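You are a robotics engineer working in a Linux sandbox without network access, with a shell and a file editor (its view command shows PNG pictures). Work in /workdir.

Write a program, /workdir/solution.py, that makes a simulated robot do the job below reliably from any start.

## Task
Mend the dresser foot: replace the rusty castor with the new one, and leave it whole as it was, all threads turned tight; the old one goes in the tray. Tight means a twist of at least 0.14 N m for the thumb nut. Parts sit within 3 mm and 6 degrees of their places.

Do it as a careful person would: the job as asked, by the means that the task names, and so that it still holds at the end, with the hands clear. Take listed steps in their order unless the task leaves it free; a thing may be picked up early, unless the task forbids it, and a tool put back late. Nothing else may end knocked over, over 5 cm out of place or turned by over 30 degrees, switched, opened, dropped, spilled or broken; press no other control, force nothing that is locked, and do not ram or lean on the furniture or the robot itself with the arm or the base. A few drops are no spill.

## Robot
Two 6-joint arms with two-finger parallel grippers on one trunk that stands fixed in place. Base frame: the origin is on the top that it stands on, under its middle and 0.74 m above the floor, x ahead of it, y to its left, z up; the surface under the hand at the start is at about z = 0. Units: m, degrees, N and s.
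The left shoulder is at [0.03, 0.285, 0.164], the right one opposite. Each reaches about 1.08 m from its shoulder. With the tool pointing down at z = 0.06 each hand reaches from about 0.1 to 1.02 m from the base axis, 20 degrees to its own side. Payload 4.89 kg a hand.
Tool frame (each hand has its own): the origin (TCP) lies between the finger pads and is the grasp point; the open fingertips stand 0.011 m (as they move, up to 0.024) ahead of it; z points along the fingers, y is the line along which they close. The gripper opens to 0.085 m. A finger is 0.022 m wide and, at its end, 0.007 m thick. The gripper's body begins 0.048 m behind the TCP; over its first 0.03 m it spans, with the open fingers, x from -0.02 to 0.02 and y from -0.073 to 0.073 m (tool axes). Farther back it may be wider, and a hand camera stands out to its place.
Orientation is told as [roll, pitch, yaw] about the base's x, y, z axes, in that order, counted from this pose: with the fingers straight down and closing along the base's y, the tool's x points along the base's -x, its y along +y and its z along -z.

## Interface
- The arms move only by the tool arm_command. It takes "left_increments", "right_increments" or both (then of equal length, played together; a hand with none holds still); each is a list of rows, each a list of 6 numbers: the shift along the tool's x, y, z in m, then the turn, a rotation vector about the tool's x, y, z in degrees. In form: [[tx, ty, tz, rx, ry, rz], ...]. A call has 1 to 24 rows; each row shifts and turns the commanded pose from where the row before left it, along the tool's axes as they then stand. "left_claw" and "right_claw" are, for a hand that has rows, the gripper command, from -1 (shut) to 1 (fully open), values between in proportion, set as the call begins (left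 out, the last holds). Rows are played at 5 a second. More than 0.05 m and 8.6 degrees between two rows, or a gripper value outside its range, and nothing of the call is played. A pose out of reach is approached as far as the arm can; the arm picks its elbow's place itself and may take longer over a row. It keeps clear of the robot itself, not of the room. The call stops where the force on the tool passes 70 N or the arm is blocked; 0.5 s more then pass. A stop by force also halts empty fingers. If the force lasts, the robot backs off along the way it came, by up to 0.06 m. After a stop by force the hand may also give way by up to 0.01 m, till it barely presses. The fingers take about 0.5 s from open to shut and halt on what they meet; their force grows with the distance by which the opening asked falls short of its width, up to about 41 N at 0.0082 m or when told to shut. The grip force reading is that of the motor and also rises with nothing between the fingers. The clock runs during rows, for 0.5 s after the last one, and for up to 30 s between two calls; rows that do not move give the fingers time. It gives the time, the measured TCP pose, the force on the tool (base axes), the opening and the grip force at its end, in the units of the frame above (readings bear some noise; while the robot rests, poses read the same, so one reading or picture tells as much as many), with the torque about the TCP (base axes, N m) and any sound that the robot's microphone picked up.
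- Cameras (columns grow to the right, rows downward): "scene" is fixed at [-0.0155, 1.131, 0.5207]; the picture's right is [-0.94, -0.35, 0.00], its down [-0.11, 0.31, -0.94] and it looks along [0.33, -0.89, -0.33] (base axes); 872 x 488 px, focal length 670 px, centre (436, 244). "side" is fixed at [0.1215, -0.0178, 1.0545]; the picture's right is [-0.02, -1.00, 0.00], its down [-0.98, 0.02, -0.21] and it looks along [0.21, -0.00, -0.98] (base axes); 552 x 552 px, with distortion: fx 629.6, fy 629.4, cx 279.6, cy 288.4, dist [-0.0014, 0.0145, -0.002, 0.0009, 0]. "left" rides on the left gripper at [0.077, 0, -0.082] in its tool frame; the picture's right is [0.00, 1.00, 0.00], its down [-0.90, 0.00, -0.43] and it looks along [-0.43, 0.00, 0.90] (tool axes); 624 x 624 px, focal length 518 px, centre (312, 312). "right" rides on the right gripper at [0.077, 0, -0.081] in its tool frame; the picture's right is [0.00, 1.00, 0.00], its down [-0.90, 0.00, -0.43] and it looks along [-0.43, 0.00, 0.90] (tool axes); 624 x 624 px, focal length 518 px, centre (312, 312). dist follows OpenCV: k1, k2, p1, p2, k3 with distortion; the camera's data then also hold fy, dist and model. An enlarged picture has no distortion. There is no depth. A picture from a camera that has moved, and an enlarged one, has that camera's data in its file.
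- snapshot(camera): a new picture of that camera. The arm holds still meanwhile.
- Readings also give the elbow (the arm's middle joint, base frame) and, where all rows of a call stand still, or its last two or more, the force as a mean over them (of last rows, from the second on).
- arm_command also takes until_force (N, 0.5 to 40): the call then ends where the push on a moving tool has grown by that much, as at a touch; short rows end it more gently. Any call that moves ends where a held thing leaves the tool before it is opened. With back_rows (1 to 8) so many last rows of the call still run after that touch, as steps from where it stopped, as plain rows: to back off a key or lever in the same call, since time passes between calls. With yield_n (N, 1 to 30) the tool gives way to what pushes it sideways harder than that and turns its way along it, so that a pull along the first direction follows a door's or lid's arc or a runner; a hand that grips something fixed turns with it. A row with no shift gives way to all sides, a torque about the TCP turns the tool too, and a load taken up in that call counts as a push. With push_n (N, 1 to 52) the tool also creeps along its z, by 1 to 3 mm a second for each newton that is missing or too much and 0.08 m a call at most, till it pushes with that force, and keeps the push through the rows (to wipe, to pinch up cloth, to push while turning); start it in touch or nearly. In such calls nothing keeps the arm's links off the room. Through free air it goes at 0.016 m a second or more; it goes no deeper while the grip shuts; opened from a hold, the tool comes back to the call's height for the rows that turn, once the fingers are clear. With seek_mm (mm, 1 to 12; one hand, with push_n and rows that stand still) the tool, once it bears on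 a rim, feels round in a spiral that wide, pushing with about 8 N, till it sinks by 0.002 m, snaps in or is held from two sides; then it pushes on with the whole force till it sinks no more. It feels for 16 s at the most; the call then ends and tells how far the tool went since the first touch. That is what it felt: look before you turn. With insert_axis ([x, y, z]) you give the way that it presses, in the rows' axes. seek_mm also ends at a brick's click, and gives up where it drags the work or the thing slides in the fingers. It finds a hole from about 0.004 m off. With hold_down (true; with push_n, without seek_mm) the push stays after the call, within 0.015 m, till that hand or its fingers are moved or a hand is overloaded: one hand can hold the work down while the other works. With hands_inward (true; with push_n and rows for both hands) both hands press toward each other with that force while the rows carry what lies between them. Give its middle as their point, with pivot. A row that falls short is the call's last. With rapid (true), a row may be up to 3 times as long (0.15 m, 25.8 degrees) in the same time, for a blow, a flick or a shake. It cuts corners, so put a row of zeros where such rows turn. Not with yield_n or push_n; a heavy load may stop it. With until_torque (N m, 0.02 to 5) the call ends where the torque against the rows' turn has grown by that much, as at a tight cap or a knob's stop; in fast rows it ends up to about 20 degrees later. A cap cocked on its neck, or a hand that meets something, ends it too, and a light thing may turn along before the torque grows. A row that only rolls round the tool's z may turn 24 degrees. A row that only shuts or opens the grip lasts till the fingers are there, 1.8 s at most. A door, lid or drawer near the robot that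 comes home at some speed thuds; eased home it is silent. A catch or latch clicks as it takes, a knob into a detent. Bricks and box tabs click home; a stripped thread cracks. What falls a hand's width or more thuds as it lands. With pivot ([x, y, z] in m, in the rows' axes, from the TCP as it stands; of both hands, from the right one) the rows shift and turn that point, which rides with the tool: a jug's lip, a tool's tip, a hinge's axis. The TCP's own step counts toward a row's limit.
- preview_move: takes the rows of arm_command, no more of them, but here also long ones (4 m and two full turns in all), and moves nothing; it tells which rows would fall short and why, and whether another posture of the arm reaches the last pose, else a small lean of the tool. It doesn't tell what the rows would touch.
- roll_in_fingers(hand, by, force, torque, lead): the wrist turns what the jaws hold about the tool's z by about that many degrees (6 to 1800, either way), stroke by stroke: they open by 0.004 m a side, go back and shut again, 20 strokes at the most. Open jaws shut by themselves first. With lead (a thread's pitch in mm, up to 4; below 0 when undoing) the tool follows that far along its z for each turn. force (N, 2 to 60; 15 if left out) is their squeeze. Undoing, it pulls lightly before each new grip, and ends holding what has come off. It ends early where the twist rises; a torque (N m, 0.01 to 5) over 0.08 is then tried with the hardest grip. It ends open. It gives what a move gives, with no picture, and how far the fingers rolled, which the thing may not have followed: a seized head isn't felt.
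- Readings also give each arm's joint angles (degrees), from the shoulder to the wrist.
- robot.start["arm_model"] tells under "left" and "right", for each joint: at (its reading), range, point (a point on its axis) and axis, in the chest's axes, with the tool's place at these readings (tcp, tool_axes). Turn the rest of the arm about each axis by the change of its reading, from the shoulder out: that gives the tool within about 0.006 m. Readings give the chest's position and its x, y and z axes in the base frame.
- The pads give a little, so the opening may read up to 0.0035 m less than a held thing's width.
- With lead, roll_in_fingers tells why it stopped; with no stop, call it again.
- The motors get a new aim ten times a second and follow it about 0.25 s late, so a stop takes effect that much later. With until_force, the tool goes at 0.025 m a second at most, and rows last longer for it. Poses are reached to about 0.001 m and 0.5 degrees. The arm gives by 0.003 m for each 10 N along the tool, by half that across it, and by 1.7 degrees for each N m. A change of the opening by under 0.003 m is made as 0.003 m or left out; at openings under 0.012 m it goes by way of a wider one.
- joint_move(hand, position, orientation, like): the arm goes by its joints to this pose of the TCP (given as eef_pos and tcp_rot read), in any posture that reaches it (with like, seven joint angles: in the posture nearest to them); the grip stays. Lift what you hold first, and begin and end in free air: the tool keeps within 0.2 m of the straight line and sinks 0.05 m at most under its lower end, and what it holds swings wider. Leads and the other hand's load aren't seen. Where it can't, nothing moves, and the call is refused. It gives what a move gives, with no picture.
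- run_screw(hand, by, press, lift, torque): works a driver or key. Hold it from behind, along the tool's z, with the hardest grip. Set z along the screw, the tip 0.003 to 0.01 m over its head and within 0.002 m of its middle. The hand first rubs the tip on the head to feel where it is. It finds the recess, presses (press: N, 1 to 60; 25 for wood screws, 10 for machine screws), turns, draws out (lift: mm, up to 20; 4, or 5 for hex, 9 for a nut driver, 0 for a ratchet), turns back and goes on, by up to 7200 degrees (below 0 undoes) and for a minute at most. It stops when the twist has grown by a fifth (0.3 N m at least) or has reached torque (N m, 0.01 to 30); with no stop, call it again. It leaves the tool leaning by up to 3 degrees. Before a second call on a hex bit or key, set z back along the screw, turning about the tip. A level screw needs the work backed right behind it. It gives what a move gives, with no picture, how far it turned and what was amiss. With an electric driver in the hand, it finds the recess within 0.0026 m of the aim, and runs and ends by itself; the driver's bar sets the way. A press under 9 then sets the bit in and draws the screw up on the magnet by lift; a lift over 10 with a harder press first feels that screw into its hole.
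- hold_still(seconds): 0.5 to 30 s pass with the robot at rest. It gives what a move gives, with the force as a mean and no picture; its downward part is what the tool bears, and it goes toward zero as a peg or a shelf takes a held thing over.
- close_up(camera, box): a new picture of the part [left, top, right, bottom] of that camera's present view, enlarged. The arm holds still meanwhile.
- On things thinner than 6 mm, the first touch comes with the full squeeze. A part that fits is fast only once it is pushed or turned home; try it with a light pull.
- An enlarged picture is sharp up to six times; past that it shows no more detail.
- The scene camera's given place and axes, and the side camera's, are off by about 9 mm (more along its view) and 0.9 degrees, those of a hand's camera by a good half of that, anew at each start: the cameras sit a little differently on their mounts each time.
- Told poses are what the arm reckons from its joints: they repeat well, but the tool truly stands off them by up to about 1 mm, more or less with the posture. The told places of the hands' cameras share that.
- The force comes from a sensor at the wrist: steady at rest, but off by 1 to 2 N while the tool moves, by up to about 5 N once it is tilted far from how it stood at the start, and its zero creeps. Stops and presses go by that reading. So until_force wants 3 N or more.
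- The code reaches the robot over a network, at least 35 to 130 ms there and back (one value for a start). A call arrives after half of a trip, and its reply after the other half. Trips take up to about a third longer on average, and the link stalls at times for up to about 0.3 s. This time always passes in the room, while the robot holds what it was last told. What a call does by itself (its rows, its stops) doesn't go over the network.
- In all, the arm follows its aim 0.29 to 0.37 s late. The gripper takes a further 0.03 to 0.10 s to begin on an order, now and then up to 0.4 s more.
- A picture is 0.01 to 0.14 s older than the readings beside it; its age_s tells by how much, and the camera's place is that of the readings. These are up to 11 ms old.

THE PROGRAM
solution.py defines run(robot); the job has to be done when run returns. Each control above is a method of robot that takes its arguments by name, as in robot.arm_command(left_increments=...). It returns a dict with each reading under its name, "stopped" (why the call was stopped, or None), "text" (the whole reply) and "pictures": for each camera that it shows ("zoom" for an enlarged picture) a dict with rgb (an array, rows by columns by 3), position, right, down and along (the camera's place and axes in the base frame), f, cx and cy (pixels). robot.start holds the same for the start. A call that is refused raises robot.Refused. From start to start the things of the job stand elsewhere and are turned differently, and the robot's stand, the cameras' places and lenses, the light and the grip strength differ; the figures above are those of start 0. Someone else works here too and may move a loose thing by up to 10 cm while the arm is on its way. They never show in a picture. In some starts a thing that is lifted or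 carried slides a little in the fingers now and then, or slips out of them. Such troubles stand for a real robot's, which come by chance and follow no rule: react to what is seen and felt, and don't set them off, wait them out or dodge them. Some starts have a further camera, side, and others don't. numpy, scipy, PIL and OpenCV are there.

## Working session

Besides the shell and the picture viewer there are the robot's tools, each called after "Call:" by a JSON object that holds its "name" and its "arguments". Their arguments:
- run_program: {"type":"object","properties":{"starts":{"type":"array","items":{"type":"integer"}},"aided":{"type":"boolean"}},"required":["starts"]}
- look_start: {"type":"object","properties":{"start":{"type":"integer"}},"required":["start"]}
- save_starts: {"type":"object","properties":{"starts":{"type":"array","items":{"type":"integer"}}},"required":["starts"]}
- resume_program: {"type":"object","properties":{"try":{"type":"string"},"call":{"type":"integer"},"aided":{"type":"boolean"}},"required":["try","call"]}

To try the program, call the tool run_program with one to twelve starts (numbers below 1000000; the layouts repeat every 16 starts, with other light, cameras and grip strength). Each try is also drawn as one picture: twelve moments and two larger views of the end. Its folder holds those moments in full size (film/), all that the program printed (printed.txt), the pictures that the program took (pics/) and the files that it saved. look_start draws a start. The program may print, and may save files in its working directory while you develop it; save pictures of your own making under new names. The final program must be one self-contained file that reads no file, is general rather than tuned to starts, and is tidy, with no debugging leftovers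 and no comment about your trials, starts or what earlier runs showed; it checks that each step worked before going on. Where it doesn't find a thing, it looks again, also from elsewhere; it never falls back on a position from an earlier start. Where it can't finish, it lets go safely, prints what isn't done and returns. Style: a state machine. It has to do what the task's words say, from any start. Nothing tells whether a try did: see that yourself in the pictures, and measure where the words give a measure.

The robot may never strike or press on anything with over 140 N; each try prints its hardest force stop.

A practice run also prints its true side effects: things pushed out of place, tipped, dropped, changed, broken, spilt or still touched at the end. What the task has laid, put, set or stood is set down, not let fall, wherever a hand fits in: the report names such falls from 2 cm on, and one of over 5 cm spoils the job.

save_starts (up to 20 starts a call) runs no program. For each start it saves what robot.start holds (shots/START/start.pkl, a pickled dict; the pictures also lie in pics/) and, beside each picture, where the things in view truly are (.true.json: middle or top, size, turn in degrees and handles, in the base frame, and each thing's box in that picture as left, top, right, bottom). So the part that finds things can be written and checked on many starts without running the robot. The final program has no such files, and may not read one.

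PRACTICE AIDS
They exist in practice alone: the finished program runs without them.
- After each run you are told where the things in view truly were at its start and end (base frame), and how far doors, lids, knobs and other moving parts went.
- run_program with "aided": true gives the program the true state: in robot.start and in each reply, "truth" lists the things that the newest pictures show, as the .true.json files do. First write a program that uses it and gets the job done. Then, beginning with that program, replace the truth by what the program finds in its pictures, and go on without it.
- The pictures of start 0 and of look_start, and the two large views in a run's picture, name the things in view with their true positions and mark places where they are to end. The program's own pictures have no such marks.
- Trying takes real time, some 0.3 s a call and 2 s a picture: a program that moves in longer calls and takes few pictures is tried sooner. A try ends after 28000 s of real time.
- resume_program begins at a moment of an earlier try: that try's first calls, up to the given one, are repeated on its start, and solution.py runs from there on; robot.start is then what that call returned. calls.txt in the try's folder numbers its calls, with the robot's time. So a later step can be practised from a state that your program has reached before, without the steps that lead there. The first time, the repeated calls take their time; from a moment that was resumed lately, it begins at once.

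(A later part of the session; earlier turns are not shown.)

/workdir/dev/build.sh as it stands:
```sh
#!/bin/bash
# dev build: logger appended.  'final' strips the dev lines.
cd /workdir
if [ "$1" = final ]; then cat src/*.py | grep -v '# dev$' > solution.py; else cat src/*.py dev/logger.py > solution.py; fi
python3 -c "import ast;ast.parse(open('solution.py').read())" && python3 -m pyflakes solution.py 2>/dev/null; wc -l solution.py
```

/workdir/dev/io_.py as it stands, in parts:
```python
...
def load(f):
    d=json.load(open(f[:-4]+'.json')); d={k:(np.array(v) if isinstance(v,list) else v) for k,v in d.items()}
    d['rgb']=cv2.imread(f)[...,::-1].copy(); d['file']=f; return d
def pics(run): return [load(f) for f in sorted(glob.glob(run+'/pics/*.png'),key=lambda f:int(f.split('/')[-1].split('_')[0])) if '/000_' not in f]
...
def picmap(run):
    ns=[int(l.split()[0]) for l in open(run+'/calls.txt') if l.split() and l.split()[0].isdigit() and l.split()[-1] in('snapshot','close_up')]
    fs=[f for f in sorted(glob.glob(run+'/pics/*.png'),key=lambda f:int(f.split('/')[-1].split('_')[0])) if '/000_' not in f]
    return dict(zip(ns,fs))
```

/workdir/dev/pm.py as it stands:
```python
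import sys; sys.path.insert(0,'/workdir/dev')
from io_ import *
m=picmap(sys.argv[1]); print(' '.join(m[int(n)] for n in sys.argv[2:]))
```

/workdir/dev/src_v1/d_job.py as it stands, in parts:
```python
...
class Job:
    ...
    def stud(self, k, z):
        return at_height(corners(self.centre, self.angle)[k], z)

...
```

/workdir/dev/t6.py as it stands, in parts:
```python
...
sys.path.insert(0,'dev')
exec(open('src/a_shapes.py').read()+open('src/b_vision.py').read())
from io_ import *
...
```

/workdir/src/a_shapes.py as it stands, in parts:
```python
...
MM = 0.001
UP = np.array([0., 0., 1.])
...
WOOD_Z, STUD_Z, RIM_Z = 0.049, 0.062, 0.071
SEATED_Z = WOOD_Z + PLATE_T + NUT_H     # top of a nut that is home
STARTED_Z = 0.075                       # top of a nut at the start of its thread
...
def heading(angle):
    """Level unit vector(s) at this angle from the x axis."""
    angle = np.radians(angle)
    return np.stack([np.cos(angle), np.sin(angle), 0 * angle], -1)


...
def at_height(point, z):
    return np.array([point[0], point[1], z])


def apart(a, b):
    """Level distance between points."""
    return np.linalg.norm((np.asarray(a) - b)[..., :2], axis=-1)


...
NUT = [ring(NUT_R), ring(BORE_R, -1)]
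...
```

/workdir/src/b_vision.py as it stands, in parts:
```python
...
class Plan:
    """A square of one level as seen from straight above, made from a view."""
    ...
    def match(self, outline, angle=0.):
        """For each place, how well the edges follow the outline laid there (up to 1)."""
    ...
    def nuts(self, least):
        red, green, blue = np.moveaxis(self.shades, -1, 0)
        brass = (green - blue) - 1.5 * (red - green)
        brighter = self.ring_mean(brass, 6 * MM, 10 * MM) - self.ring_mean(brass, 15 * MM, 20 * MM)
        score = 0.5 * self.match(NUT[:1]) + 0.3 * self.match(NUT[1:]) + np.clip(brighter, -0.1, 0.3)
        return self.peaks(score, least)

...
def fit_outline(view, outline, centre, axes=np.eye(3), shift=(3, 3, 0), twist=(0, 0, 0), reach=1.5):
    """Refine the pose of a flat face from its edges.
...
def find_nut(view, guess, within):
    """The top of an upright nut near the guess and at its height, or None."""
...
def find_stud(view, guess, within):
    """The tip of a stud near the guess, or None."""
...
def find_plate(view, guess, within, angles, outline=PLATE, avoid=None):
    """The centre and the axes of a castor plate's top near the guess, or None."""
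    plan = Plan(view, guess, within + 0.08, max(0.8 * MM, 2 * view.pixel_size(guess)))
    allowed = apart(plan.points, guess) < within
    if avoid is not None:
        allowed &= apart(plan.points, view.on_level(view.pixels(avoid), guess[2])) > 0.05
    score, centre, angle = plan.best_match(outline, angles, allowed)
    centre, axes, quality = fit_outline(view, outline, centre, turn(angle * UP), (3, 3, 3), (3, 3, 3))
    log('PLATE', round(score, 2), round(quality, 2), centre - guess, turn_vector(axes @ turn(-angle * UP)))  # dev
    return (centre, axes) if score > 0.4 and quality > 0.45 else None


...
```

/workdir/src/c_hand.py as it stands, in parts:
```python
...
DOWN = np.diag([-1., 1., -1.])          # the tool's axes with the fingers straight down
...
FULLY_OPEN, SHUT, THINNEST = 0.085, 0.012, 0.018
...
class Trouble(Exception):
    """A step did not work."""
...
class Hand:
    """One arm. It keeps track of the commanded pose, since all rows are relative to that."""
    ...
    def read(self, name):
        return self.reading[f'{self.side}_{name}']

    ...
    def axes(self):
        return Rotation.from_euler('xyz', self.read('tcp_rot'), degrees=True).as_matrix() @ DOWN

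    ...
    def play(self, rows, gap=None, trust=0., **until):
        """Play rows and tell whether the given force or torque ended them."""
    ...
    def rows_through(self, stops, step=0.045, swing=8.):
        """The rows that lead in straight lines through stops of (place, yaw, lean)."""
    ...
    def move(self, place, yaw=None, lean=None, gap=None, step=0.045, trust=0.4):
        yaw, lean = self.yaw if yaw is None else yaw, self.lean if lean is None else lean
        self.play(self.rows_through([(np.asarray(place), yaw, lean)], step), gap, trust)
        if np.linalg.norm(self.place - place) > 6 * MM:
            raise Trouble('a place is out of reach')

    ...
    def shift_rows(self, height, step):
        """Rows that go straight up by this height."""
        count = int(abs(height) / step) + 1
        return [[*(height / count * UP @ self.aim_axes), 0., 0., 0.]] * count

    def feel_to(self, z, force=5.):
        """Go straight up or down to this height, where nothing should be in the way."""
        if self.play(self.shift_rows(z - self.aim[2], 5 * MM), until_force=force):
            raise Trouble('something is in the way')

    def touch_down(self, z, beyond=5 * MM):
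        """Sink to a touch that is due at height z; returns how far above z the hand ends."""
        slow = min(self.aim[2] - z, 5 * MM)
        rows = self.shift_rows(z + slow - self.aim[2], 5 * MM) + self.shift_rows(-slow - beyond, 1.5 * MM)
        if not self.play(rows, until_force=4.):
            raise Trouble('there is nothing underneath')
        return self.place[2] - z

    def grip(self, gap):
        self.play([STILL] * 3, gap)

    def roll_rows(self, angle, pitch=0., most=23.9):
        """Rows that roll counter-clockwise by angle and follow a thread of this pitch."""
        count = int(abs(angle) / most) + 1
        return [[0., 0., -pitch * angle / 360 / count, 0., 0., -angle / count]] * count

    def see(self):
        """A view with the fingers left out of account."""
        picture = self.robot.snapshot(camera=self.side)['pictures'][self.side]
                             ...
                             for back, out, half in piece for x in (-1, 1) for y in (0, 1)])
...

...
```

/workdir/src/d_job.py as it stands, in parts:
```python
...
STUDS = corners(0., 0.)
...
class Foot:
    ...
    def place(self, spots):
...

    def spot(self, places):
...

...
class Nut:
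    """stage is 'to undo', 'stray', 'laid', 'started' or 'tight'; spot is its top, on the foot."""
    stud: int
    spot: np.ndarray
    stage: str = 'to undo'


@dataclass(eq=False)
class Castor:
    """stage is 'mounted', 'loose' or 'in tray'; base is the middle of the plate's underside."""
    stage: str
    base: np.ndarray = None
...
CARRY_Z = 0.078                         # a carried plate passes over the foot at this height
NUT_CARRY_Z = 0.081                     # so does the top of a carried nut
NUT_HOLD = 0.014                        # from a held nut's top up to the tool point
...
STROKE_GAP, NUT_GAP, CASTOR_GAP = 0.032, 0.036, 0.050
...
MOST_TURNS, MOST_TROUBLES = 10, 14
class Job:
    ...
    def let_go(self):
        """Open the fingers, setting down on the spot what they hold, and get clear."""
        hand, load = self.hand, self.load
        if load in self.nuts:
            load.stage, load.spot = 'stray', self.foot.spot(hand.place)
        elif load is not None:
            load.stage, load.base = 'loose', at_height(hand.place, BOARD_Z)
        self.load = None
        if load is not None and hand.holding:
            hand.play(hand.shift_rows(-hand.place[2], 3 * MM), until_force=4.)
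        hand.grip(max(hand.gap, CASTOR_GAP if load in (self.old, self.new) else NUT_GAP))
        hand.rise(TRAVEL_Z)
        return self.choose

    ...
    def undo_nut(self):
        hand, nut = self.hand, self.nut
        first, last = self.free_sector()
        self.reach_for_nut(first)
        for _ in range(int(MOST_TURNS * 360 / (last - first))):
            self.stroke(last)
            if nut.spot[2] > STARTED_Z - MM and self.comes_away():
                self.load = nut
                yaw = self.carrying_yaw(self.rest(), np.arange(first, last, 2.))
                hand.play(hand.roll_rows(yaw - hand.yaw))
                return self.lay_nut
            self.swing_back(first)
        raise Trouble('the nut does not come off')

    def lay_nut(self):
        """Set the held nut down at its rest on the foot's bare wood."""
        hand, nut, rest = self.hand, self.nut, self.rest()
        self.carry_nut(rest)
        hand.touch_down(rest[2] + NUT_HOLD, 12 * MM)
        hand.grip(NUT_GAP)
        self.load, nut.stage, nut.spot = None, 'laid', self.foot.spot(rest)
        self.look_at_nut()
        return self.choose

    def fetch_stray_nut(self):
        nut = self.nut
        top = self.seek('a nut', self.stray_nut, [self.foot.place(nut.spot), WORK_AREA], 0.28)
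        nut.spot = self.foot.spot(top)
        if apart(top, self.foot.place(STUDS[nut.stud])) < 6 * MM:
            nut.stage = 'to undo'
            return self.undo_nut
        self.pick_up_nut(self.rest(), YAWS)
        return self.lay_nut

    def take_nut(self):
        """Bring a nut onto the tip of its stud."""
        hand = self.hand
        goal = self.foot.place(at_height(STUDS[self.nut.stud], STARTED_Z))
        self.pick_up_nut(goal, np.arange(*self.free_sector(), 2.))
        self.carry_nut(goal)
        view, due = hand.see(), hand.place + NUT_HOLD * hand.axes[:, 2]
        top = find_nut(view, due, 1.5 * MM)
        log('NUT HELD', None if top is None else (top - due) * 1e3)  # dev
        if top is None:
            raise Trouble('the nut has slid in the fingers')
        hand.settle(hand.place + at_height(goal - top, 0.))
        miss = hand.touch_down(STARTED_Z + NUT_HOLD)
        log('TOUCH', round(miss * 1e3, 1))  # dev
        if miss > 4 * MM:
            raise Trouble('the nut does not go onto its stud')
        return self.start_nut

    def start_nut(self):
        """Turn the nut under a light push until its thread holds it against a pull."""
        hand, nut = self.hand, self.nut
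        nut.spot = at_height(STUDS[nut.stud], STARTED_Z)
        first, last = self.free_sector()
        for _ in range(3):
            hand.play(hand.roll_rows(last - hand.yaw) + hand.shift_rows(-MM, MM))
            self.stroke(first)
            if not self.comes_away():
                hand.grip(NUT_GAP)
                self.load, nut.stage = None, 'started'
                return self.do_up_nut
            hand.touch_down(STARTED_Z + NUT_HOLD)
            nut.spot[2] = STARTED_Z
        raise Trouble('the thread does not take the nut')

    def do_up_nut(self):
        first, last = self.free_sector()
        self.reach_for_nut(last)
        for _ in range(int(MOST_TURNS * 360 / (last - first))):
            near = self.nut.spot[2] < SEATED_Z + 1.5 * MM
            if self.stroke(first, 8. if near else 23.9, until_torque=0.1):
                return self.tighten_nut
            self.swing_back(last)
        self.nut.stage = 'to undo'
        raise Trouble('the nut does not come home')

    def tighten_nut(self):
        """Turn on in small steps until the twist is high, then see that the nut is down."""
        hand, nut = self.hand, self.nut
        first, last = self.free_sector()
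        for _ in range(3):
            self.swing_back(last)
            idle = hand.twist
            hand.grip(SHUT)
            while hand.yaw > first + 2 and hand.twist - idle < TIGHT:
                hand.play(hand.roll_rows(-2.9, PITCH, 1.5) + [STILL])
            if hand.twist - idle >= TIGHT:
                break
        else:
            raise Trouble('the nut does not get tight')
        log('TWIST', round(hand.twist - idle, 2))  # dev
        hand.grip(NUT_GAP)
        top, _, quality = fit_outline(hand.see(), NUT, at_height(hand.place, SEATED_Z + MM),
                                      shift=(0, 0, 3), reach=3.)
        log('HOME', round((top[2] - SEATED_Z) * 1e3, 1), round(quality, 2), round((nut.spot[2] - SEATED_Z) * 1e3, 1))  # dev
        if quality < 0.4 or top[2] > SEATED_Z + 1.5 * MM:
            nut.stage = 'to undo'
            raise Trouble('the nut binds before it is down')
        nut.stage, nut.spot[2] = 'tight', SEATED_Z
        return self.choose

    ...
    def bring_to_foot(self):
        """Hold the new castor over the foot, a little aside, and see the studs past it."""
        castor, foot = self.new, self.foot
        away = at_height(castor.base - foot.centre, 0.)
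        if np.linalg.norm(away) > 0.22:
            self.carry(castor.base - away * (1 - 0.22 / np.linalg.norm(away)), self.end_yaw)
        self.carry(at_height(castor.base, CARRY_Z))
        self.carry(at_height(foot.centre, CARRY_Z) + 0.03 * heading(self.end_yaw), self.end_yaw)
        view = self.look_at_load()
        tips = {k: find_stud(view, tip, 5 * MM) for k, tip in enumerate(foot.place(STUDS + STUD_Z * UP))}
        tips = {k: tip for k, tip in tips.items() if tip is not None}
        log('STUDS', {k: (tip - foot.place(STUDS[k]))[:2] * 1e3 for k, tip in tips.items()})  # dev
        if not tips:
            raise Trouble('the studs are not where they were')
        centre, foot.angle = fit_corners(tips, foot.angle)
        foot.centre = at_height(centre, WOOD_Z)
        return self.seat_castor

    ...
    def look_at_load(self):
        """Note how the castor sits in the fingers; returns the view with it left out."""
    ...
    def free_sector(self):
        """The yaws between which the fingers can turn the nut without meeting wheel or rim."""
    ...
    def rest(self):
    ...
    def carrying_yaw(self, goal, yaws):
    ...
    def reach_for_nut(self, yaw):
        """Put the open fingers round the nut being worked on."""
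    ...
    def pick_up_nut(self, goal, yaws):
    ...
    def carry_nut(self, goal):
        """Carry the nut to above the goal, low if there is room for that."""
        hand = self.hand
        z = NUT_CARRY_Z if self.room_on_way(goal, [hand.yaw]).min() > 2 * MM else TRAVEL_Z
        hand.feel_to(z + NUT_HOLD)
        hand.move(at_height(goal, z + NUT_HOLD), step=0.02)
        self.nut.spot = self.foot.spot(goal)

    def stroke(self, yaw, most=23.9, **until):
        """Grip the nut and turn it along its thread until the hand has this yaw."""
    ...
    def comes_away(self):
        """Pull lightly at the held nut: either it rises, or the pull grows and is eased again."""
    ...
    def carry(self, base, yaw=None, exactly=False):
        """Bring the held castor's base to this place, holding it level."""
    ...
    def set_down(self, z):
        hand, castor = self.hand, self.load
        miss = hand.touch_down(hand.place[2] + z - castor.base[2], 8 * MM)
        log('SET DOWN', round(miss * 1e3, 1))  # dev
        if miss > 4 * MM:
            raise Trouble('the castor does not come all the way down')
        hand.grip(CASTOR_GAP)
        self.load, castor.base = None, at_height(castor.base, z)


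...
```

View /tmp/a.png

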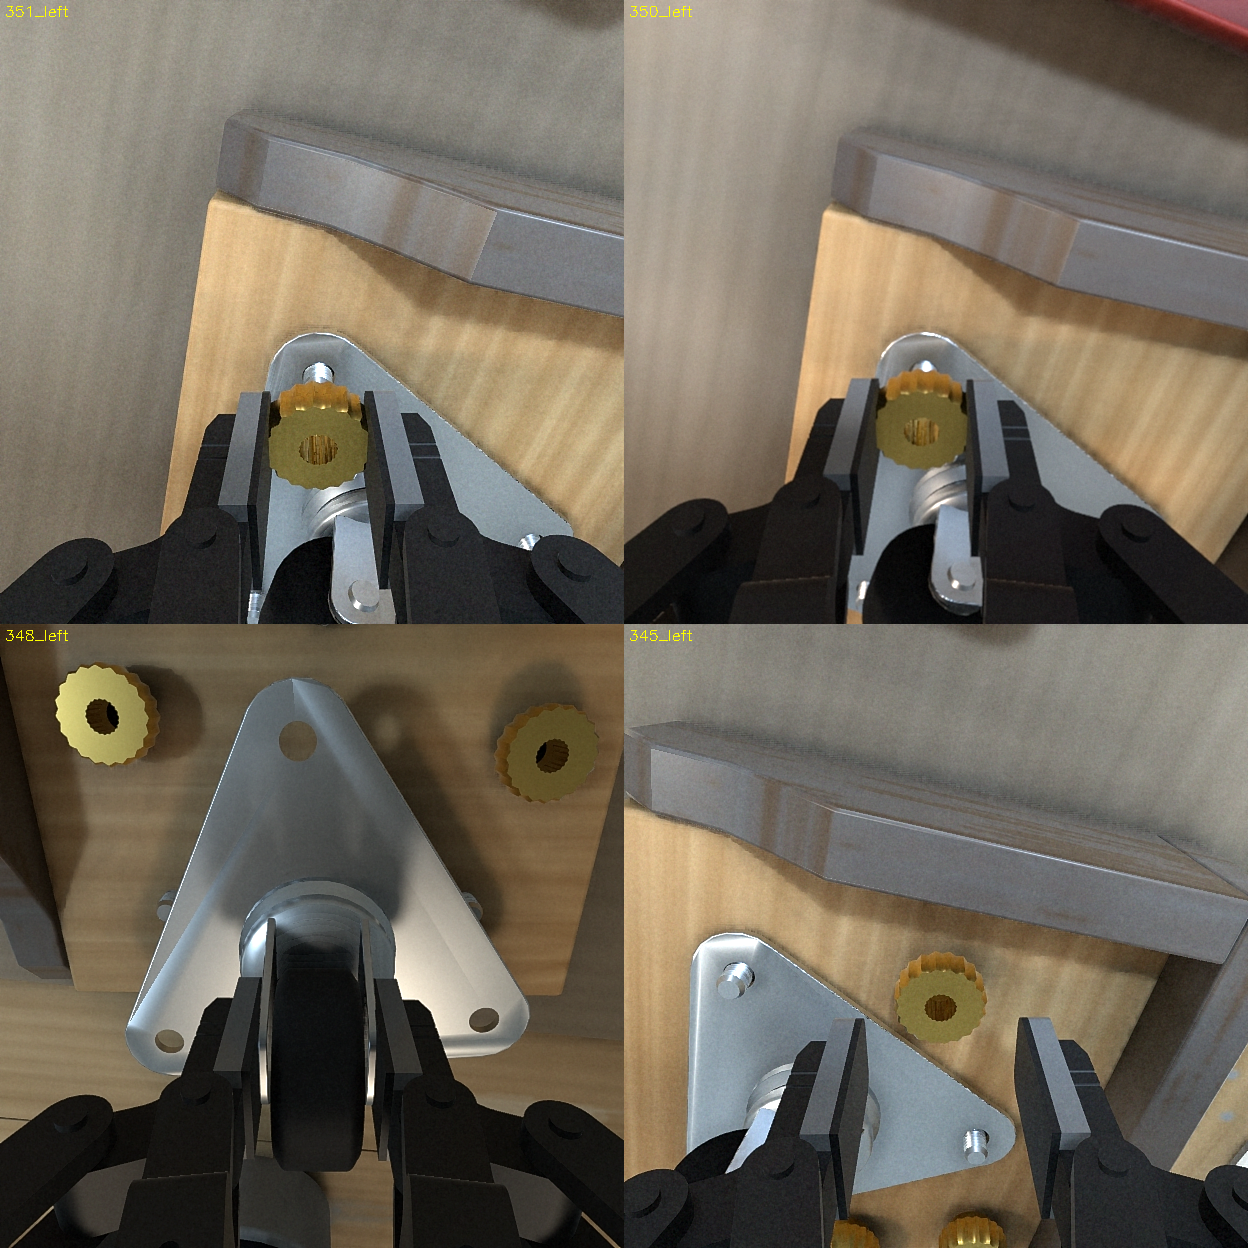

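```bash
cd /workdir && cat > dev/off.py <<'E'
# offline helpers: exec sources, views with finger masks from the log
import sys,os,re,glob,ast,numpy as np
sys.path.insert(0,'/workdir/dev'); from io_ import *
os.chdir('/tmp'); src=''.join(open(f).read() for f in sorted(glob.glob('/workdir/src/*.py')))
QUIET=[False]
def log(*a):
    if QUIET[0]: return
    with np.printoptions(precision=4,suppress=True,linewidth=250): print('   ',*a)
exec(src)
class Run:
    def __init__(s,name):
        s.dir='/workdir/runs/'+name; s.pics=picmap(s.dir); s.state={}; s.truth={}; s.mount=np.zeros(6); s.after={}; s.st={}
        cur=None; st=None; n=0
        for l in open(s.dir+'/log.txt'):
            m=re.match(r'#(\d+) t\S+ L\d+r .*?(\[[^\]]*\]) (\[[^\]]*\]) F .* g (\S+)',l)
            if m: cur=(np.array(ast.literal_eval(m[2])),ast.literal_eval(m[3]),float(m[4]))
            if l.startswith('#'): n=int(l[1:].split()[0]); s.state[n]=cur; s.after[n]=[]; s.st[n]=st
            elif 'TRUTH' in l: s.truth[n]=ast.literal_eval(l.split('TRUTH')[1].strip())
            else:
                if l.startswith('STATE'): st=l.split()[1]
                if n: s.after[n].append(l.strip())
            if l.startswith('SURVEY'): s.mount=np.array(l.split('[')[1].split(']')[0].split(),float)
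    def hand(s,n):
        p,r,g=s.state[n]
        class R:
            def snapshot(_,camera): return {'pictures':{'left':load(s.pics[n])}}
        h=Hand(R(),'left',{'left_eef_pos':p,'left_tcp_rot':r,'left_finger_gap':g}); h.mount=s.mount; return h
    def view(s,n): return s.hand(n).see()
    def with_(s,key): return [n for n in s.pics if any(l.startswith(key) for l in s.after.get(n,[]))]
E
cat > dev/t8.py <<'E'
exec(open('/workdir/dev/off.py').read())
for st in (0,3,5,7,10,14):
    r=Run(f'014_start{st}')
    for n in r.with_('NUT HELD'):
        h=r.hand(n); v=h.see(); due=h.place+0.014*h.axes[:,2]
        pk=Plan(v,due,0.0215,0.6*MM).nuts(0.2)
        f=fit_outline(v,NUT,due,reach=2.)
        print(st,n,[(np.round((p-due)[:2]*1e3,1).tolist(),round(float(s),2)) for p,s in pk[:2]],'fit',np.round((f[0]-due)*1e3,1),round(f[2],2), round(fit_outline(v,NUT,pk[0][0])[2],2), [l for l in r.after[n] if 'HELD' in l])
E
python3 dev/t8.py
```

```text
0 401 [([0.1, 1.3], 0.59)] fit [-0.2  0.8  0. ] 0.79 0.8 ['NUT HELD [-0.1779  0.7466  0.    ]']
0 659 [([-1.1, 1.3], 0.57)] fit [-0.4  0.8  0. ] 0.83 0.85 ['NUT HELD [-0.3509  0.8068  0.    ]']
0 820 [([-0.5, 0.7], 0.61)] fit [-0.3 -0.   0. ] 0.83 0.84 ['NUT HELD [-0.2025  0.0152  0.    ]']
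0 905 [([0.1, 0.1], 0.77)] fit [ 0.3 -0.3  0. ] 0.87 0.87 ['NUT HELD [ 0.3448 -0.2641  0.    ]']
0 1064 [([1.3, 0.1], 0.62)] fit [ 0.6 -0.5  0. ] 0.83 0.83 ['NUT HELD [ 0.6525 -0.5728  0.    ]']
0 1227 [([0.7, 0.7], 0.63)] fit [ 0.3 -0.   0. ] 0.86 0.87 ['NUT HELD [ 0.3312 -0.0168  0.    ]']
0 1312 [([0.7, -0.5], 0.63)] fit [ 0.1 -0.   0. ] 0.81 0.82 ['NUT HELD [ 0.1368 -0.0841  0.    ]']
3 307 [([0.1, -1.7], 0.59)] fit [ 0.3 -1.3  0. ] 0.89 0.9 ['NUT HELD None']
3 328 [([0.1, 0.1], 0.72)] fit [-0.1 -0.   0. ] 0.93 0.93 ['NUT HELD [-0.1573 -0.02    0.    ]']
3 413 [([0.7, 0.1], 0.73)] fit [0.3 0.  0. ] 0.93 0.93 ['NUT HELD [ 0.2562 -0.0045  0.    ]']
3 496 [([-0.5, -0.5], 0.68)] fit [-0.2 -0.5  0. ] 0.91 0.91 ['NUT HELD [-0.2612 -0.422   0.    ]']
5 305 [([0.1, -1.1], 0.64)] fit [ 0.4 -0.5  0. ] 0.94 0.92 ['NUT HELD [ 0.4038 -0.5694  0.    ]']
5 389 [([0.1, 0.7], 0.67)] fit [-0.3  0.2  0. ] 0.87 0.83 ['NUT HELD [-0.2771  0.2039  0.    ]']
5 479 [([0.7, -1.1], 0.69)] fit [ 0.3 -0.7  0. ] 0.92 0.92 ['NUT HELD [ 0.302  -0.7718  0.    ]']
7 305 [([0.7, -0.5], 0.56)] fit [-0.1 -1.   0. ] 0.91 0.91 ['NUT HELD None']
7 324 [([-1.1, -1.7], 0.62)] fit [-0.4 -1.1  0. ] 0.87 0.86 ['NUT HELD None']
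7 343 [([-0.5, 0.7], 0.61)] fit [-0.5  0.5  0. ] 0.87 0.88 ['NUT HELD [-0.6011  0.4525  0.    ]']
7 428 [([1.3, -0.5], 0.68)] fit [ 0.6 -0.2  0. ] 0.87 0.87 ['NUT HELD [ 0.585  -0.2983  0.    ]']
7 510 [([-1.1, 0.1], 0.71)] fit [-0.4  0.   0. ] 0.88 0.88 ['NUT HELD [-0.4886 -0.0084  0.    ]']
10 344 [([0.7, 0.1], 0.61)] fit [-0.  -0.6  0. ] 0.86 0.89 ['NUT HELD [-0.0655 -0.5896  0.    ]']
10 425 [([0.7, -0.5], 0.61)] fit [ 0.3 -0.3  0. ] 0.82 0.85 ['NUT HELD [ 0.2743 -0.3777  0.    ]']
10 506 [([-0.5, -0.5], 0.66)] fit [-0.2 -0.3  0. ] 0.88 0.88 ['NUT HELD [-0.2468 -0.3091  0.    ]']
14 310 [([0.1, 0.7], 0.67)] fit [0.3 0.6 0. ] 0.96 0.97 ['NUT HELD [0.4017 0.5564 0.    ]']
14 397 [([0.1, 0.7], 0.69)] fit [-0.2  0.4  0. ] 0.89 0.89 ['NUT HELD [-0.1532  0.4601  0.    ]']
14 441 [([0.1, 0.1], 0.71)] fit [-0.2  0.2  0. ] 0.91 0.92 ['NUT HELD [-0.1304  0.2052  0.    ]']
14 527 [([0.1, 0.7], 0.69)] fit [0.5 0.8 0. ] 0.88 0.89 ['NUT HELD [0.5871 0.7164 0.    ]']
```

```bash
cd /workdir && python3 dev/dg.py runs/014_start14/log.txt 388 452 -c -t | cut -c1-150
```

```text
#388 t602.0 L2r  0.3919 -0.0764 0.1035 0.0 0.1 1.0 F -0.1 0.2 0.3 T -0.06 -0.02 0.0 g 0.0364 0.1 
  NUT [-0.291 -0.1908 0. ]
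#390 t602.9 L1r  0.3919 -0.0765 0.0913 0.0 0.1 1.0 F 0.0 0.4 0.3 T -0.06 0.03 0.0 g 0.0364 0.0 
#391 t603.8 L1r  0.3912 -0.078 0.0904 0.0 0.1 1.0 F -0.1 0.9 0.0 T -0.13 0.0 0.01 g 0.0364 0.0 
#392 t604.6 L1r  0.3919 -0.0767 0.0911 0.0 0.1 1.0 F -0.1 0.2 -0.1 T -0.02 -0.01 0.01 g 0.0364 0.0 
#393 t605.9 L3r until_force: 5.0 0.3922 -0.0769 0.0775 0.0 0.1 1.0 F -0.2 0.6 0.4 T -0.08 -0.04 -0.01 g 0.0364 0.1 
#394 t607.3 L3r claw: -0.718 0.3922 -0.0769 0.0777 0.0 0.1 1.0 F -0.34 0.23 0.8 T -0.05 -0.06 -0.01 g 0.024 41.7 
#395 t608.8 L4r until_force: 5.0 0.3917 -0.0764 0.0947 0.0 0.1 1.0 F 0.2 0.3 -1.2 T -0.06 0.04 -0.01 g 0.024 42.0 
#396 t610.0 L3r  0.3773 -0.0279 0.0946 0.0 0.1 1.0 F -0.4 -0.1 -0.6 T 0.03 -0.08 0.0 g 0.024 42.2 
   T#397 nut [0.377, -0.028, 0.073] -120.0
  NUT HELD [-0.1532 0.4601 0. ]
#398 t610.9 L1r  0.3772 -0.0281 0.0945 0.0 0.1 1.0 F -0.5 -0.1 -0.3 T 0.03 -0.09 0.0 g 0.024 41.8 
#399 t611.8 L1r  0.3787 -0.0283 0.0943 0.0 0.1 1.0 F 0.0 -0.2 -0.4 T 0.03 -0.02 0.01 g 0.024 42.2 
#400 t612.6 L1r  0.3773 -0.0279 0.0952 0.0 0.1 1.0 F 0.3 0.3 -0.3 T -0.05 0.03 -0.01 g 0.024 41.7 
#401 t614.5 L8r until_force: 4.0 0.3778 -0.0279 0.0901 0.0 0.1 1.0 F -0.1 0.2 0.6 T -0.06 -0.02 -0.01 g 0.0231 41.5 row 7 : FORCE
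  TOUCH 1.1
@401 STATE start_nut
  SECTOR -58.0 62.0
#402 t615.9 L4r  0.3776 -0.028 0.0901 0.0 0.0 47.0 F -0.2 -0.1 2.7 T 0.07 0.06 0.01 g 0.0231 41.4 
#403 t617.6 L5r claw: -0.718 0.3783 -0.0278 0.0901 -0.3 -0.1 -43.3 F 0.4 -1.5 3.5 T -0.06 -0.03 0.01 g 0.0231 41.5 
#404 t618.8 L3r  0.3782 -0.0277 0.0901 -0.2 0.0 -43.1 F 0.04 0.22 1.01 T -0.03 0.02 0.01 g 0.0231 42.5 
#405 t620.1 L3r  0.3781 -0.0281 0.0911 -0.3 0.0 -43.1 F 0.03 -0.02 -0.29 T -0.02 -0.02 0.0 g 0.0231 42.1 
#406 t621.3 L3r  0.378 -0.0279 0.0917 -0.3 0.0 -43.1 F 0.17 -0.02 -0.37 T -0.06 -0.01 0.0 g 0.0231 41.5 
#407 t622.6 L3r  0.3782 -0.0279 0.0937 -0.3 0.0 -43.1 F 0.07 0.05 -0.41 T -0.01 0.03 -0.02 g 0.0231 41.6 
  PULL free -0.41 0.0
#408 t624.4 L8r until_force: 4.0 0.3779 -0.0278 0.0902 -0.3 0.0 -43.1 F 0.5 -0.1 0.6 T -0.03 0.04 0.0 g 0.0231 41.4 row 6 : FORCE
#409 t626.2 L6r  0.3779 -0.028 0.0902 0.1 0.0 47.1 F -1.1 0.6 2.6 T -0.02 -0.03 0.0 g 0.0231 41.8 
#410 t627.9 L5r claw: -0.718 0.3778 -0.029 0.0901 -0.2 -0.1 -43.0 F 0.3 -0.5 3.3 T -0.05 -0.03 0.01 g 0.0231 41.7 
#411 t629.1 L3r  0.3775 -0.0277 0.0903 -0.2 0.0 -42.7 F -0.03 -0.22 0.93 T -0.06 0.08 0.01 g 0.0231 41.9 
#412 t630.4 L3r  0.3777 -0.0278 0.0909 -0.2 -0.1 -42.7 F -0.03 0.19 -0.31 T -0.06 0.04 0.0 g 0.0231 42.0 
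#413 t631.6 L3r  0.3776 -0.0279 0.0917 -0.2 -0.1 -42.7 F -0.06 0.05 -0.4 T 0.03 0.02 0.0 g 0.0231 41.7 
#414 t632.8 L3r  0.3774 -0.0279 0.094 -0.2 -0.1 -42.7 F -0.01 0.24 -0.71 T -0.05 0.01 0.0 g 0.0231 41.8 
  PULL free -0.71 0.0
#415 t634.7 L8r until_force: 4.0 0.3772 -0.0279 0.0902 -0.2 -0.1 -42.7 F 0.1 0.1 0.6 T -0.09 0.0 0.01 g 0.0231 41.8 row 6 : FORCE
#416 t636.5 L6r  0.3775 -0.0284 0.0902 0.1 0.0 47.0 F -0.6 0.7 2.3 T -0.09 -0.05 0.0 g 0.0231 42.3 
#417 t638.1 L5r claw: -0.718 0.3784 -0.028 0.0903 -0.2 -0.2 -43.3 F 0.5 -1.2 2.4 T -0.08 -0.01 0.01 g 0.0231 42.0 
#418 t639.4 L3r  0.3783 -0.0279 0.0903 -0.2 0.0 -43.1 F -0.19 0.48 0.26 T -0.04 0.02 0.01 g 0.0231 41.7 
#419 t640.6 L3r  0.3782 -0.028 0.0911 -0.2 -0.1 -43.1 F -0.2 0.11 -0.61 T -0.01 0.0 0.0 g 0.0231 41.4 
#420 t641.9 L3r  0.3782 -0.0279 0.0916 -0.2 -0.1 -43.1 F -0.49 -0.02 -0.68 T -0.06 -0.07 0.0 g 0.0231 42.3 
#421 t643.1 L3r  0.3781 -0.0282 0.0938 -0.2 -0.1 -43.1 F -0.43 0.19 -0.78 T -0.01 -0.01 -0.01 g 0.0231 42.1 
  PULL free -0.78 0.0
#422 t645.0 L8r until_force: 4.0 0.3779 -0.0278 0.0901 -0.2 -0.1 -43.1 F 0.3 0.4 0.2 T -0.08 0.02 -0.01 g 0.0231 42.0 row 7 : FORCE
@422 TROUBLE start_nut the thread does not take the nut
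@422 STATE recover
@422 STATE lay_nut
#423 t648.8 L16r until_force: 5.0 0.378 -0.0285 0.1686 -0.2 -0.1 -43.0 F -0.3 0.5 -0.4 T -0.08 -0.03 -0.01 g 0.0231 42.3 
#424 t650.1 L3r  0.3919 -0.0776 0.1681 0.0 0.1 -43.0 F -0.2 0.8 -0.3 T -0.11 -0.01 0.01 g 0.0231 41.7 
#425 t655.2 L24r until_force: 4.0 0.3922 -0.0774 0.0793 -0.1 0.1 -43.0 F -0.1 0.3 0.8 T -0.03 -0.02 0.0 g 0.0231 41.9 row 23 : FORCE
#426 t656.6 L3r claw: -0.153 0.3915 -0.0776 0.0788 -0.1 0.2 -43.0 F -1.79 -0.24 0.39 T -0.02 0.07 0.04 g 0.036 0.0 
#427 t657.5 L1r  0.3914 -0.0764 0.1039 0.3 -0.1 -43.0 F -0.2 0.2 0.0 T -0.05 -0.02 -0.01 g 0.036 0.1 
   T#428 dresser foot [0.346, -0.021, 0.04] -87.0; nut [0.399, -0.082, 0.057] -155.0
  NUT [6.3354 -4.3174 0. ]
@428 STATE choose
#429 t658.6 L2r  0.392 -0.0768 0.1553 0.3 -0.1 -43.0 F 0.2 0.2 0.2 T -0.03 0.03 -0.02 g 0.036 0.2 
#431 t660.7 L7r claw: 1.0 0.3557 -0.0303 0.2223 0.2 25.5 0.1 F -0.9 -0.5 -0.7 T 0.01 -0.03 -0.04 g 0.0852 0.0 
  WOOD 0.91 [-0.0002 -0.0001 0. ] 2.5
  PLATE 0.85 0.93 [0.0002 0.0003 -0.0006] [0.3053 0.1169 0.0368]
  WHEEL 0.4853 0.76
  FOOT [0.3218 -0.0298 0.049 ] 2.5
@432 STATE take_nut
  SECTOR -58.0 62.0
  WAY 3.0 8.8 9.7
#433 t663.0 L4r claw: -0.153 0.3976 -0.0809 0.1546 0.3 0.2 3.0 F -0.2 0.6 -0.4 T -0.11 -0.01 -0.01 g 0.0364 0.1 
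#434 t664.2 L2r  0.3981 -0.0813 0.1036 -0.1 0.0 3.0 F 0.0 0.0 0.4 T -0.01 0.01 0.01 g 0.0364 0.0 
  NUT [0.0595 -0.2807 0. ]
#436 t665.1 L1r  0.3982 -0.0816 0.0909 -0.1 0.0 3.0 F -0.1 0.3 0.4 T -0.07 -0.02 0.0 g 0.0364 0.0 
#437 t666.4 L3r until_force: 5.0 0.398 -0.0814 0.0783 -0.1 0.0 3.0 F 0.0 -0.1 0.0 T 0.0 -0.01 0.01 g 0.0364 0.1 
#438 t667.8 L3r claw: -0.718 0.398 -0.0814 0.0784 -0.1 0.0 3.0 F -0.16 0.16 0.71 T -0.01 0.02 0.0 g 0.0231 41.7 
#439 t669.2 L4r until_force: 5.0 0.3982 -0.0814 0.0945 -0.1 0.0 3.0 F 0.0 0.8 -1.0 T -0.12 -0.01 -0.02 g 0.0231 41.1 
#440 t670.5 L3r  0.3778 -0.0275 0.0949 0.2 0.1 3.1 F 0.3 0.1 -0.8 T -0.01 0.01 -0.02 g 0.0231 41.5 
   T#441 nut [0.378, -0.028, 0.073] -154.0
  NUT HELD [-0.1304 0.2052 0. ]
#442 t671.4 L1r  0.3778 -0.0274 0.0947 0.2 0.1 3.1 F 0.1 -0.3 -0.5 T 0.04 -0.01 -0.02 g 0.0231 41.4 
#443 t673.2 L8r until_force: 4.0 0.3777 -0.0274 0.089 0.2 0.1 3.1 F 0.0 0.2 0.4 T -0.07 -0.01 0.0 g 0.0231 41.6 row 6 : FORCE
  TOUCH 0.0
@443 STATE start_nut
  SECTOR -58.0 62.0
#444 t674.7 L4r  0.3775 -0.0272 0.089 0.2 -0.1 47.2 F -0.1 0.5 0.1 T -0.03 0.04 0.01 g 0.0231 42.4 
#445 t676.3 L5r claw: -0.718 0.3775 -0.0275 0.0887 0.1 0.2 -43.4 F -0.6 0.5 3.0 T -0.05 -0.01 0.03 g 0.0231 41.4 
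#446 t677.6 L3r  0.3775 -0.0275 0.0887 0.1 0.2 -43.2 F 0.07 0.16 0.33 T -0.04 0.04 -0.01 g 0.0231 41.7 
#447 t678.8 L3r  0.3775 -0.0275 0.0887 0.1 0.2 -43.2 F 0.78 -0.33 -5.45 T -0.04 -0.06 -0.02 g 0.0231 42.0 
  PULL held -5.45 0.0 0.0
#448 t679.7 L1r  0.3775 -0.0275 0.0887 0.1 0.2 -43.2 F -0.1 0.8 -0.8 T -0.03 0.03 -0.01 g 0.0231 41.9 
#449 t681.1 L3r claw: -0.153 0.3775 -0.0275 0.0876 0.1 0.2 -43.2 F -0.07 0.53 0.03 T -0.1 0.04 0.01 g 0.036 0.1 
@449 STATE do_up_nut
  SECTOR -58.0 62.0
#450 t682.2 L2r  0.3779 -0.0273 0.1561 -0.3 0.1 -43.2 F 0.0 0.2 -0.7 T -0.05 0.02 -0.02 g 0.036 0.1 
#451 t685.2 L12r claw: -0.153 0.3781 -0.0275 0.1558 -0.2 -0.1 47.0 F -0.2 0.3 -0.3 T -0.06 -0.03 -0.02 g 0.036 0.0 
#452 t686.1 L1r  0.3778 -0.0269 0.1144 -0.1 -0.1 46.9 F -0.1 0.1 0.5 T -0.04 0.01 0.01 g 0.036 0.0 
```

```bash
cd /workdir && for s in 0 3 5 7 10 14; do echo S$s; python3 dev/dg.py runs/014_start$s/log.txt | grep -E "TOUCH|PULL|start_nut|TROUBLE" | awk '/TOUCH/{p=1} p{printf "%s | ", $0} /PULL held|TROUBLE/{if(p)print ""; p=0}' | cut -c1-260; done
```

```text
S0
  TOUCH -0.3 | @403 STATE start_nut |   PULL held -5.11 0.0 0.1 | 
  TOUCH 0.0 | @661 STATE start_nut |   PULL held -3.95 0.0 0.0 | 
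  TOUCH 0.6 | @822 STATE start_nut |   PULL held -7.04 0.0 -0.1 | 
  TOUCH 0.4 | @907 STATE start_nut |   PULL held -4.59 0.0 0.1 | 
  TOUCH -0.2 | @1066 STATE start_nut |   PULL held -5.76 0.0 0.0 | 
  TOUCH -0.1 | @1229 STATE start_nut |   PULL held -7.11 0.0 0.5 | 
  TOUCH 0.0 | @1315 STATE start_nut |   PULL held -4.02 0.0 0.0 | 
S3
  TOUCH -0.7 | @332 STATE start_nut |   PULL held -5.41 0.0 0.0 | 
  TOUCH 0.1 | @415 STATE start_nut |   PULL held -5.13 0.0 0.1 | 
  TOUCH 0.3 | @498 STATE start_nut |   PULL held -4.74 0.0 0.1 | 
S5
  TOUCH -0.4 | @309 STATE start_nut |   PULL held -5.26 0.0 0.0 | 
  TOUCH 1.3 | @393 STATE start_nut |   PULL held -5.59 -3.0 0.0 | 
  TOUCH -0.7 | @483 STATE start_nut |   PULL held -4.99 0.0 0.0 | 
S7
  TOUCH -0.1 | @347 STATE start_nut |   PULL held -7.96 -2.8 0.3 | 
  TOUCH 0.5 | @431 STATE start_nut |   PULL held -5.37 0.0 0.1 | 
  TOUCH -0.3 | @512 STATE start_nut |   PULL held -7.5 0.0 0.6 | 
S10
  TOUCH -0.6 | @346 STATE start_nut |   PULL held -4.48 0.0 0.0 | 
  TOUCH 0.0 | @428 STATE start_nut |   PULL held -4.24 0.0 0.0 | 
  TOUCH 0.0 | @510 STATE start_nut |   PULL held -3.67 0.0 0.1 | 
S14
  TOUCH 0.8 | @314 STATE start_nut |   PULL held -3.07 0.0 0.0 | 
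  TOUCH 1.1 | @401 STATE start_nut |   PULL free -0.41 0.0 |   PULL free -0.71 0.0 |   PULL free -0.78 0.0 | @422 TROUBLE start_nut the thread does not take the nut | 
  TOUCH 0.0 | @443 STATE start_nut |   PULL held -5.45 0.0 0.0 | 
  TOUCH 0.2 | @529 STATE start_nut |   PULL held -3.71 0.0 0.0 | 
```

```bash
cd /workdir && cp -r src /tmp/src_014 && python3 - <<'E'
import re
def sub(f,a,b):
    s=open(f).read(); assert s.count(a)==1,(f,a,s.count(a)); open(f,'w').write(s.replace(a,b))
J='src/d_job.py'; H='src/c_hand.py'; V='src/b_vision.py'
sub(V,"score > 0.4 and quality > 0.45","score > 0.25 and quality > 0.48")
sub(H,'''    def touch_down(self, z, beyond=5 * MM):
        """Sink to a touch that is due at height z; returns how far above z the hand ends."""
        slow = min(self.aim[2] - z, 5 * MM)
        rows = self.shift_rows(z + slow - self.aim[2], 5 * MM) + self.shift_rows(-slow - beyond, 1.5 * MM)
        if not self.play(rows, until_force=4.):
            raise Trouble('there is nothing underneath')
        return self.place[2] - z
''','''    def touch_down(self, z, beyond=5 * MM):
        """Sink to a touch that is due at height z."""
        for _ in range(3):
            slow = min(self.aim[2] - z, 5 * MM)
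            rows = self.shift_rows(z + slow - self.aim[2], 5 * MM)
            if not self.play(rows + self.shift_rows(-slow - beyond, 1.5 * MM), until_force=4.):
                raise Trouble('there is nothing underneath')
            log('TOUCH', round((self.place[2] - z) * 1e3, 1))  # dev
            if self.place[2] < z + 4 * MM:
                return
        raise Trouble('the load does not come all the way down')

    def feel_along(self, place):
        """Go slowly to a place, and tell whether the way was free."""
        rows = self.rows_through([(place, self.yaw, self.lean)], 5 * MM)
        return not self.play(rows, trust=0.4, until_force=3.)
''')
sub(J,'''    stage: str = 'to undo'

''','''    stage: str = 'to undo'

    @property
    def at_stud(self):
        return apart(self.spot, STUDS[self.stud]) < 6 * MM

''')
sub(J,"NUT_CARRY_Z = 0.081 ","NUT_CARRY_Z = 0.086 ")
sub(J,'''        hand.grip(max(hand.gap, CASTOR_GAP if load in (self.old, self.new) else NUT_GAP))
''','''        if hand.squeezing:
            hand.grip(np.clip(hand.gap + 12 * MM, NUT_GAP, FULLY_OPEN))
''')
sub(J,'''        hand, nut = self.hand, self.nut
        first, last = self.free_sector()
        self.reach_for_nut(first)
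        for _ in range(int(MOST_TURNS * 360 / (last - first))):
            self.stroke(last)
            if nut.spot[2] > STARTED_Z - MM and self.comes_away():
                self.load = nut
                yaw = self.carrying_yaw(self.rest(), np.arange(first, last, 2.))
                hand.play(hand.roll_rows(yaw - hand.yaw))
                return self.lay_nut
''','''        nut = self.nut
        first, last = self.free_sector()
        self.reach_for_nut(first)
        for _ in range(int(MOST_TURNS * 360 / (last - first))):
            if nut.spot[2] < STARTED_Z - 1.5 * MM:
                self.stroke(last)
            else:
                self.stroke(last, 12., until_torque=0.15)
            if nut.spot[2] > STARTED_Z - MM and self.comes_away():
                self.load = nut
                return self.lay_nut
''')
sub(J,'''        self.carry_nut(rest)
        hand.touch_down''','''        if nut.at_stud:
            self.roll_nut(self.carrying_yaw(rest, np.arange(*self.free_sector(), 2.)))
        self.carry_nut(rest)
        hand.touch_down''')
sub(J,'''        if apart(top, self.foot.place(STUDS[nut.stud])) < 6 * MM:
''','''        if nut.at_stud:
''')
sub(J,'''        self.pick_up_nut(goal, np.arange(*self.free_sector(), 2.))
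        self.carry_nut(goal)
        view, due = hand.see(), hand.place + NUT_HOLD * hand.axes[:, 2]
        top = find_nut(view, due, 1.5 * MM)
''','''        first, last = self.free_sector()
        self.pick_up_nut(goal, np.arange(first, last, 2.))
        self.carry_nut(goal)
        self.roll_nut(last)
        view, due = hand.see(), hand.place + NUT_HOLD * hand.axes[:, 2]
        top = find_nut(view, due, 3 * MM)
''')
sub(J,'''        miss = hand.touch_down(STARTED_Z + NUT_HOLD)
        log('TOUCH', round(miss * 1e3, 1))  # dev
        if miss > 4 * MM:
            raise Trouble('the nut does not go onto its stud')
        return self.start_nut
''','''        hand.touch_down(STARTED_Z + NUT_HOLD)
        return self.start_nut
''')
a=open(J).read(); i=a.index('''        """Turn the nut under a light push'''); j=a.index('    def do_up_nut')
open(J,'w').write(a[:i]+'''        """Turn the nut under a light push; its thread should then hold it against a pull."""
        hand, nut = self.hand, self.nut
        nut.spot = at_height(STUDS[nut.stud], STARTED_Z)
        hand.play(hand.shift_rows(-1.5 * MM, MM))
        self.stroke(self.free_sector()[0], 12., until_torque=0.15)
        if self.comes_away():
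            raise Trouble('the thread does not take the nut')
        hand.grip(NUT_GAP)
        self.load, nut.stage = None, 'started'
        return self.do_up_nut

'''+a[j:])
sub(J,"if quality < 0.4 or top[2] > SEATED_Z + 1.5 * MM:","if quality < 0.4 or top[2] > SEATED_Z + 2.5 * MM or nut.spot[2] > SEATED_Z + 2 * MM:")
sub(J,'''        self.carry(at_height(foot.centre, CARRY_Z) + 0.03 * heading(self.end_yaw), self.end_yaw)
        view = self.look_at_load()
        tips = {k: find_stud(view, tip, 5 * MM) for k, tip in enumerate(foot.place(STUDS + STUD_Z * UP))}
        tips = {k: tip for k, tip in tips.items() if tip is not None}
        log('STUDS', {k: (tip - foot.place(STUDS[k]))[:2] * 1e3 for k, tip in tips.items()})  # dev
        if not tips:
''','''        tips = {}
        for aside in (0.03, 0.05, 0.065):
            self.carry(at_height(foot.centre, CARRY_Z) + aside * heading(self.end_yaw), self.end_yaw)
            view = self.look_at_load()
            for k, due in enumerate(foot.place(STUDS + STUD_Z * UP)):
                if (tip := find_stud(view, due, 5 * MM)) is not None:
                    tips[k] = tip
            log('STUDS', {k: (tip - foot.place(STUDS[k]))[:2] * 1e3 for k, tip in tips.items()})  # dev
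            if len(tips) > 1:
                break
        if not tips:
''')
sub(J,'''        hand.feel_to(z + NUT_HOLD)
        hand.move(at_height(goal, z + NUT_HOLD), step=0.02)
        self.nut.spot = self.foot.spot(goal)
''','''        for higher in (0., 0.01, 0.02):
            hand.feel_to(z + higher + NUT_HOLD)
            if hand.feel_along(at_height(goal, z + higher + NUT_HOLD)):
                self.nut.spot = self.foot.spot(goal)
                return
            log('CAUGHT')  # dev
        raise Trouble('the nut catches on its way')

    def roll_nut(self, yaw):
        """Turn the hand to this yaw with the nut held clear above its stud."""
        self.hand.feel_to(NUT_CARRY_Z + NUT_HOLD)
        self.hand.play(self.hand.roll_rows(yaw - self.hand.yaw))
''')
sub(J,'''        miss = hand.touch_down(hand.place[2] + z - castor.base[2], 8 * MM)
        log('SET DOWN', round(miss * 1e3, 1))  # dev
        if miss > 4 * MM:
            raise Trouble('the castor does not come all the way down')
''','''        hand.touch_down(hand.place[2] + z - castor.base[2], 8 * MM)
''')
sub(H,'''        if self.play(self.shift_rows(z - self.aim[2], 5 * MM), until_force=force):
''','''        height = z - self.aim[2]
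        if abs(height) > MM and self.play(self.shift_rows(height, 5 * MM), until_force=force):
''')
E
dev/build.sh; grep -h "^HOME\|^TWIST" runs/014_start*/log.txt | tr '\n' ';'
```

```text
1270 solution.py
TWIST 0.24;HOME 1.5 0.8 0.5;TWIST 0.23;HOME 1.8 0.83 0.5;TWIST 0.25;HOME 1.1 0.54 0.5;TWIST 0.26;HOME 1.6 0.8 0.5;TWIST 0.24;HOME 1.6 0.86 0.5;TWIST 0.24;HOME 1.4 0.93 0.5;TWIST 0.24;HOME 1.4 0.83 1.4;TWIST 0.24;HOME 0.9 0.88 0.5;TWIST 0.24;HOME 0.8 0.81 0.6;TWIST 0.24;HOME 0.3 0.65 0.5;TWIST 0.23;HOME 0.3 0.7 0.6;TWIST 0.29;HOME 1.1 0.93 0.6;TWIST 0.25;HOME 0.2 0.75 0.6;TWIST 0.23;HOME 0.6 0.78 0.6;TWIST 0.24;HOME 0.5 0.95 0.6;TWIST 0.23;HOME 0.3 0.88 0.6;TWIST 0.24;HOME -0.0 0.92 0.6;TWIST 0.23;HOME 0.4 0.97 0.3;TWIST 0.24;HOME -0.0 0.94 0.5;TWIST 0.24;HOME -0.2 0.9 0.4;TWIST 0.24;HOME 0.5 0.47 0.6;TWIST 0.25;HOME 0.9 0.88 0.5;
```

```bash
cd /workdir && python3 - <<'E'
J='src/d_job.py'; s=open(J).read()
a="if quality < 0.4 or top[2] > SEATED_Z + 2.5 * MM or nut.spot[2] > SEATED_Z + 2 * MM:"
assert a in s
s=s.replace(a,"if nut.spot[2] > SEATED_Z + 2 * MM or (quality > 0.5 and top[2] > SEATED_Z + 2.5 * MM):")
open(J,'w').write(s)
E
dev/build.sh
```

```text
1270 solution.py
```

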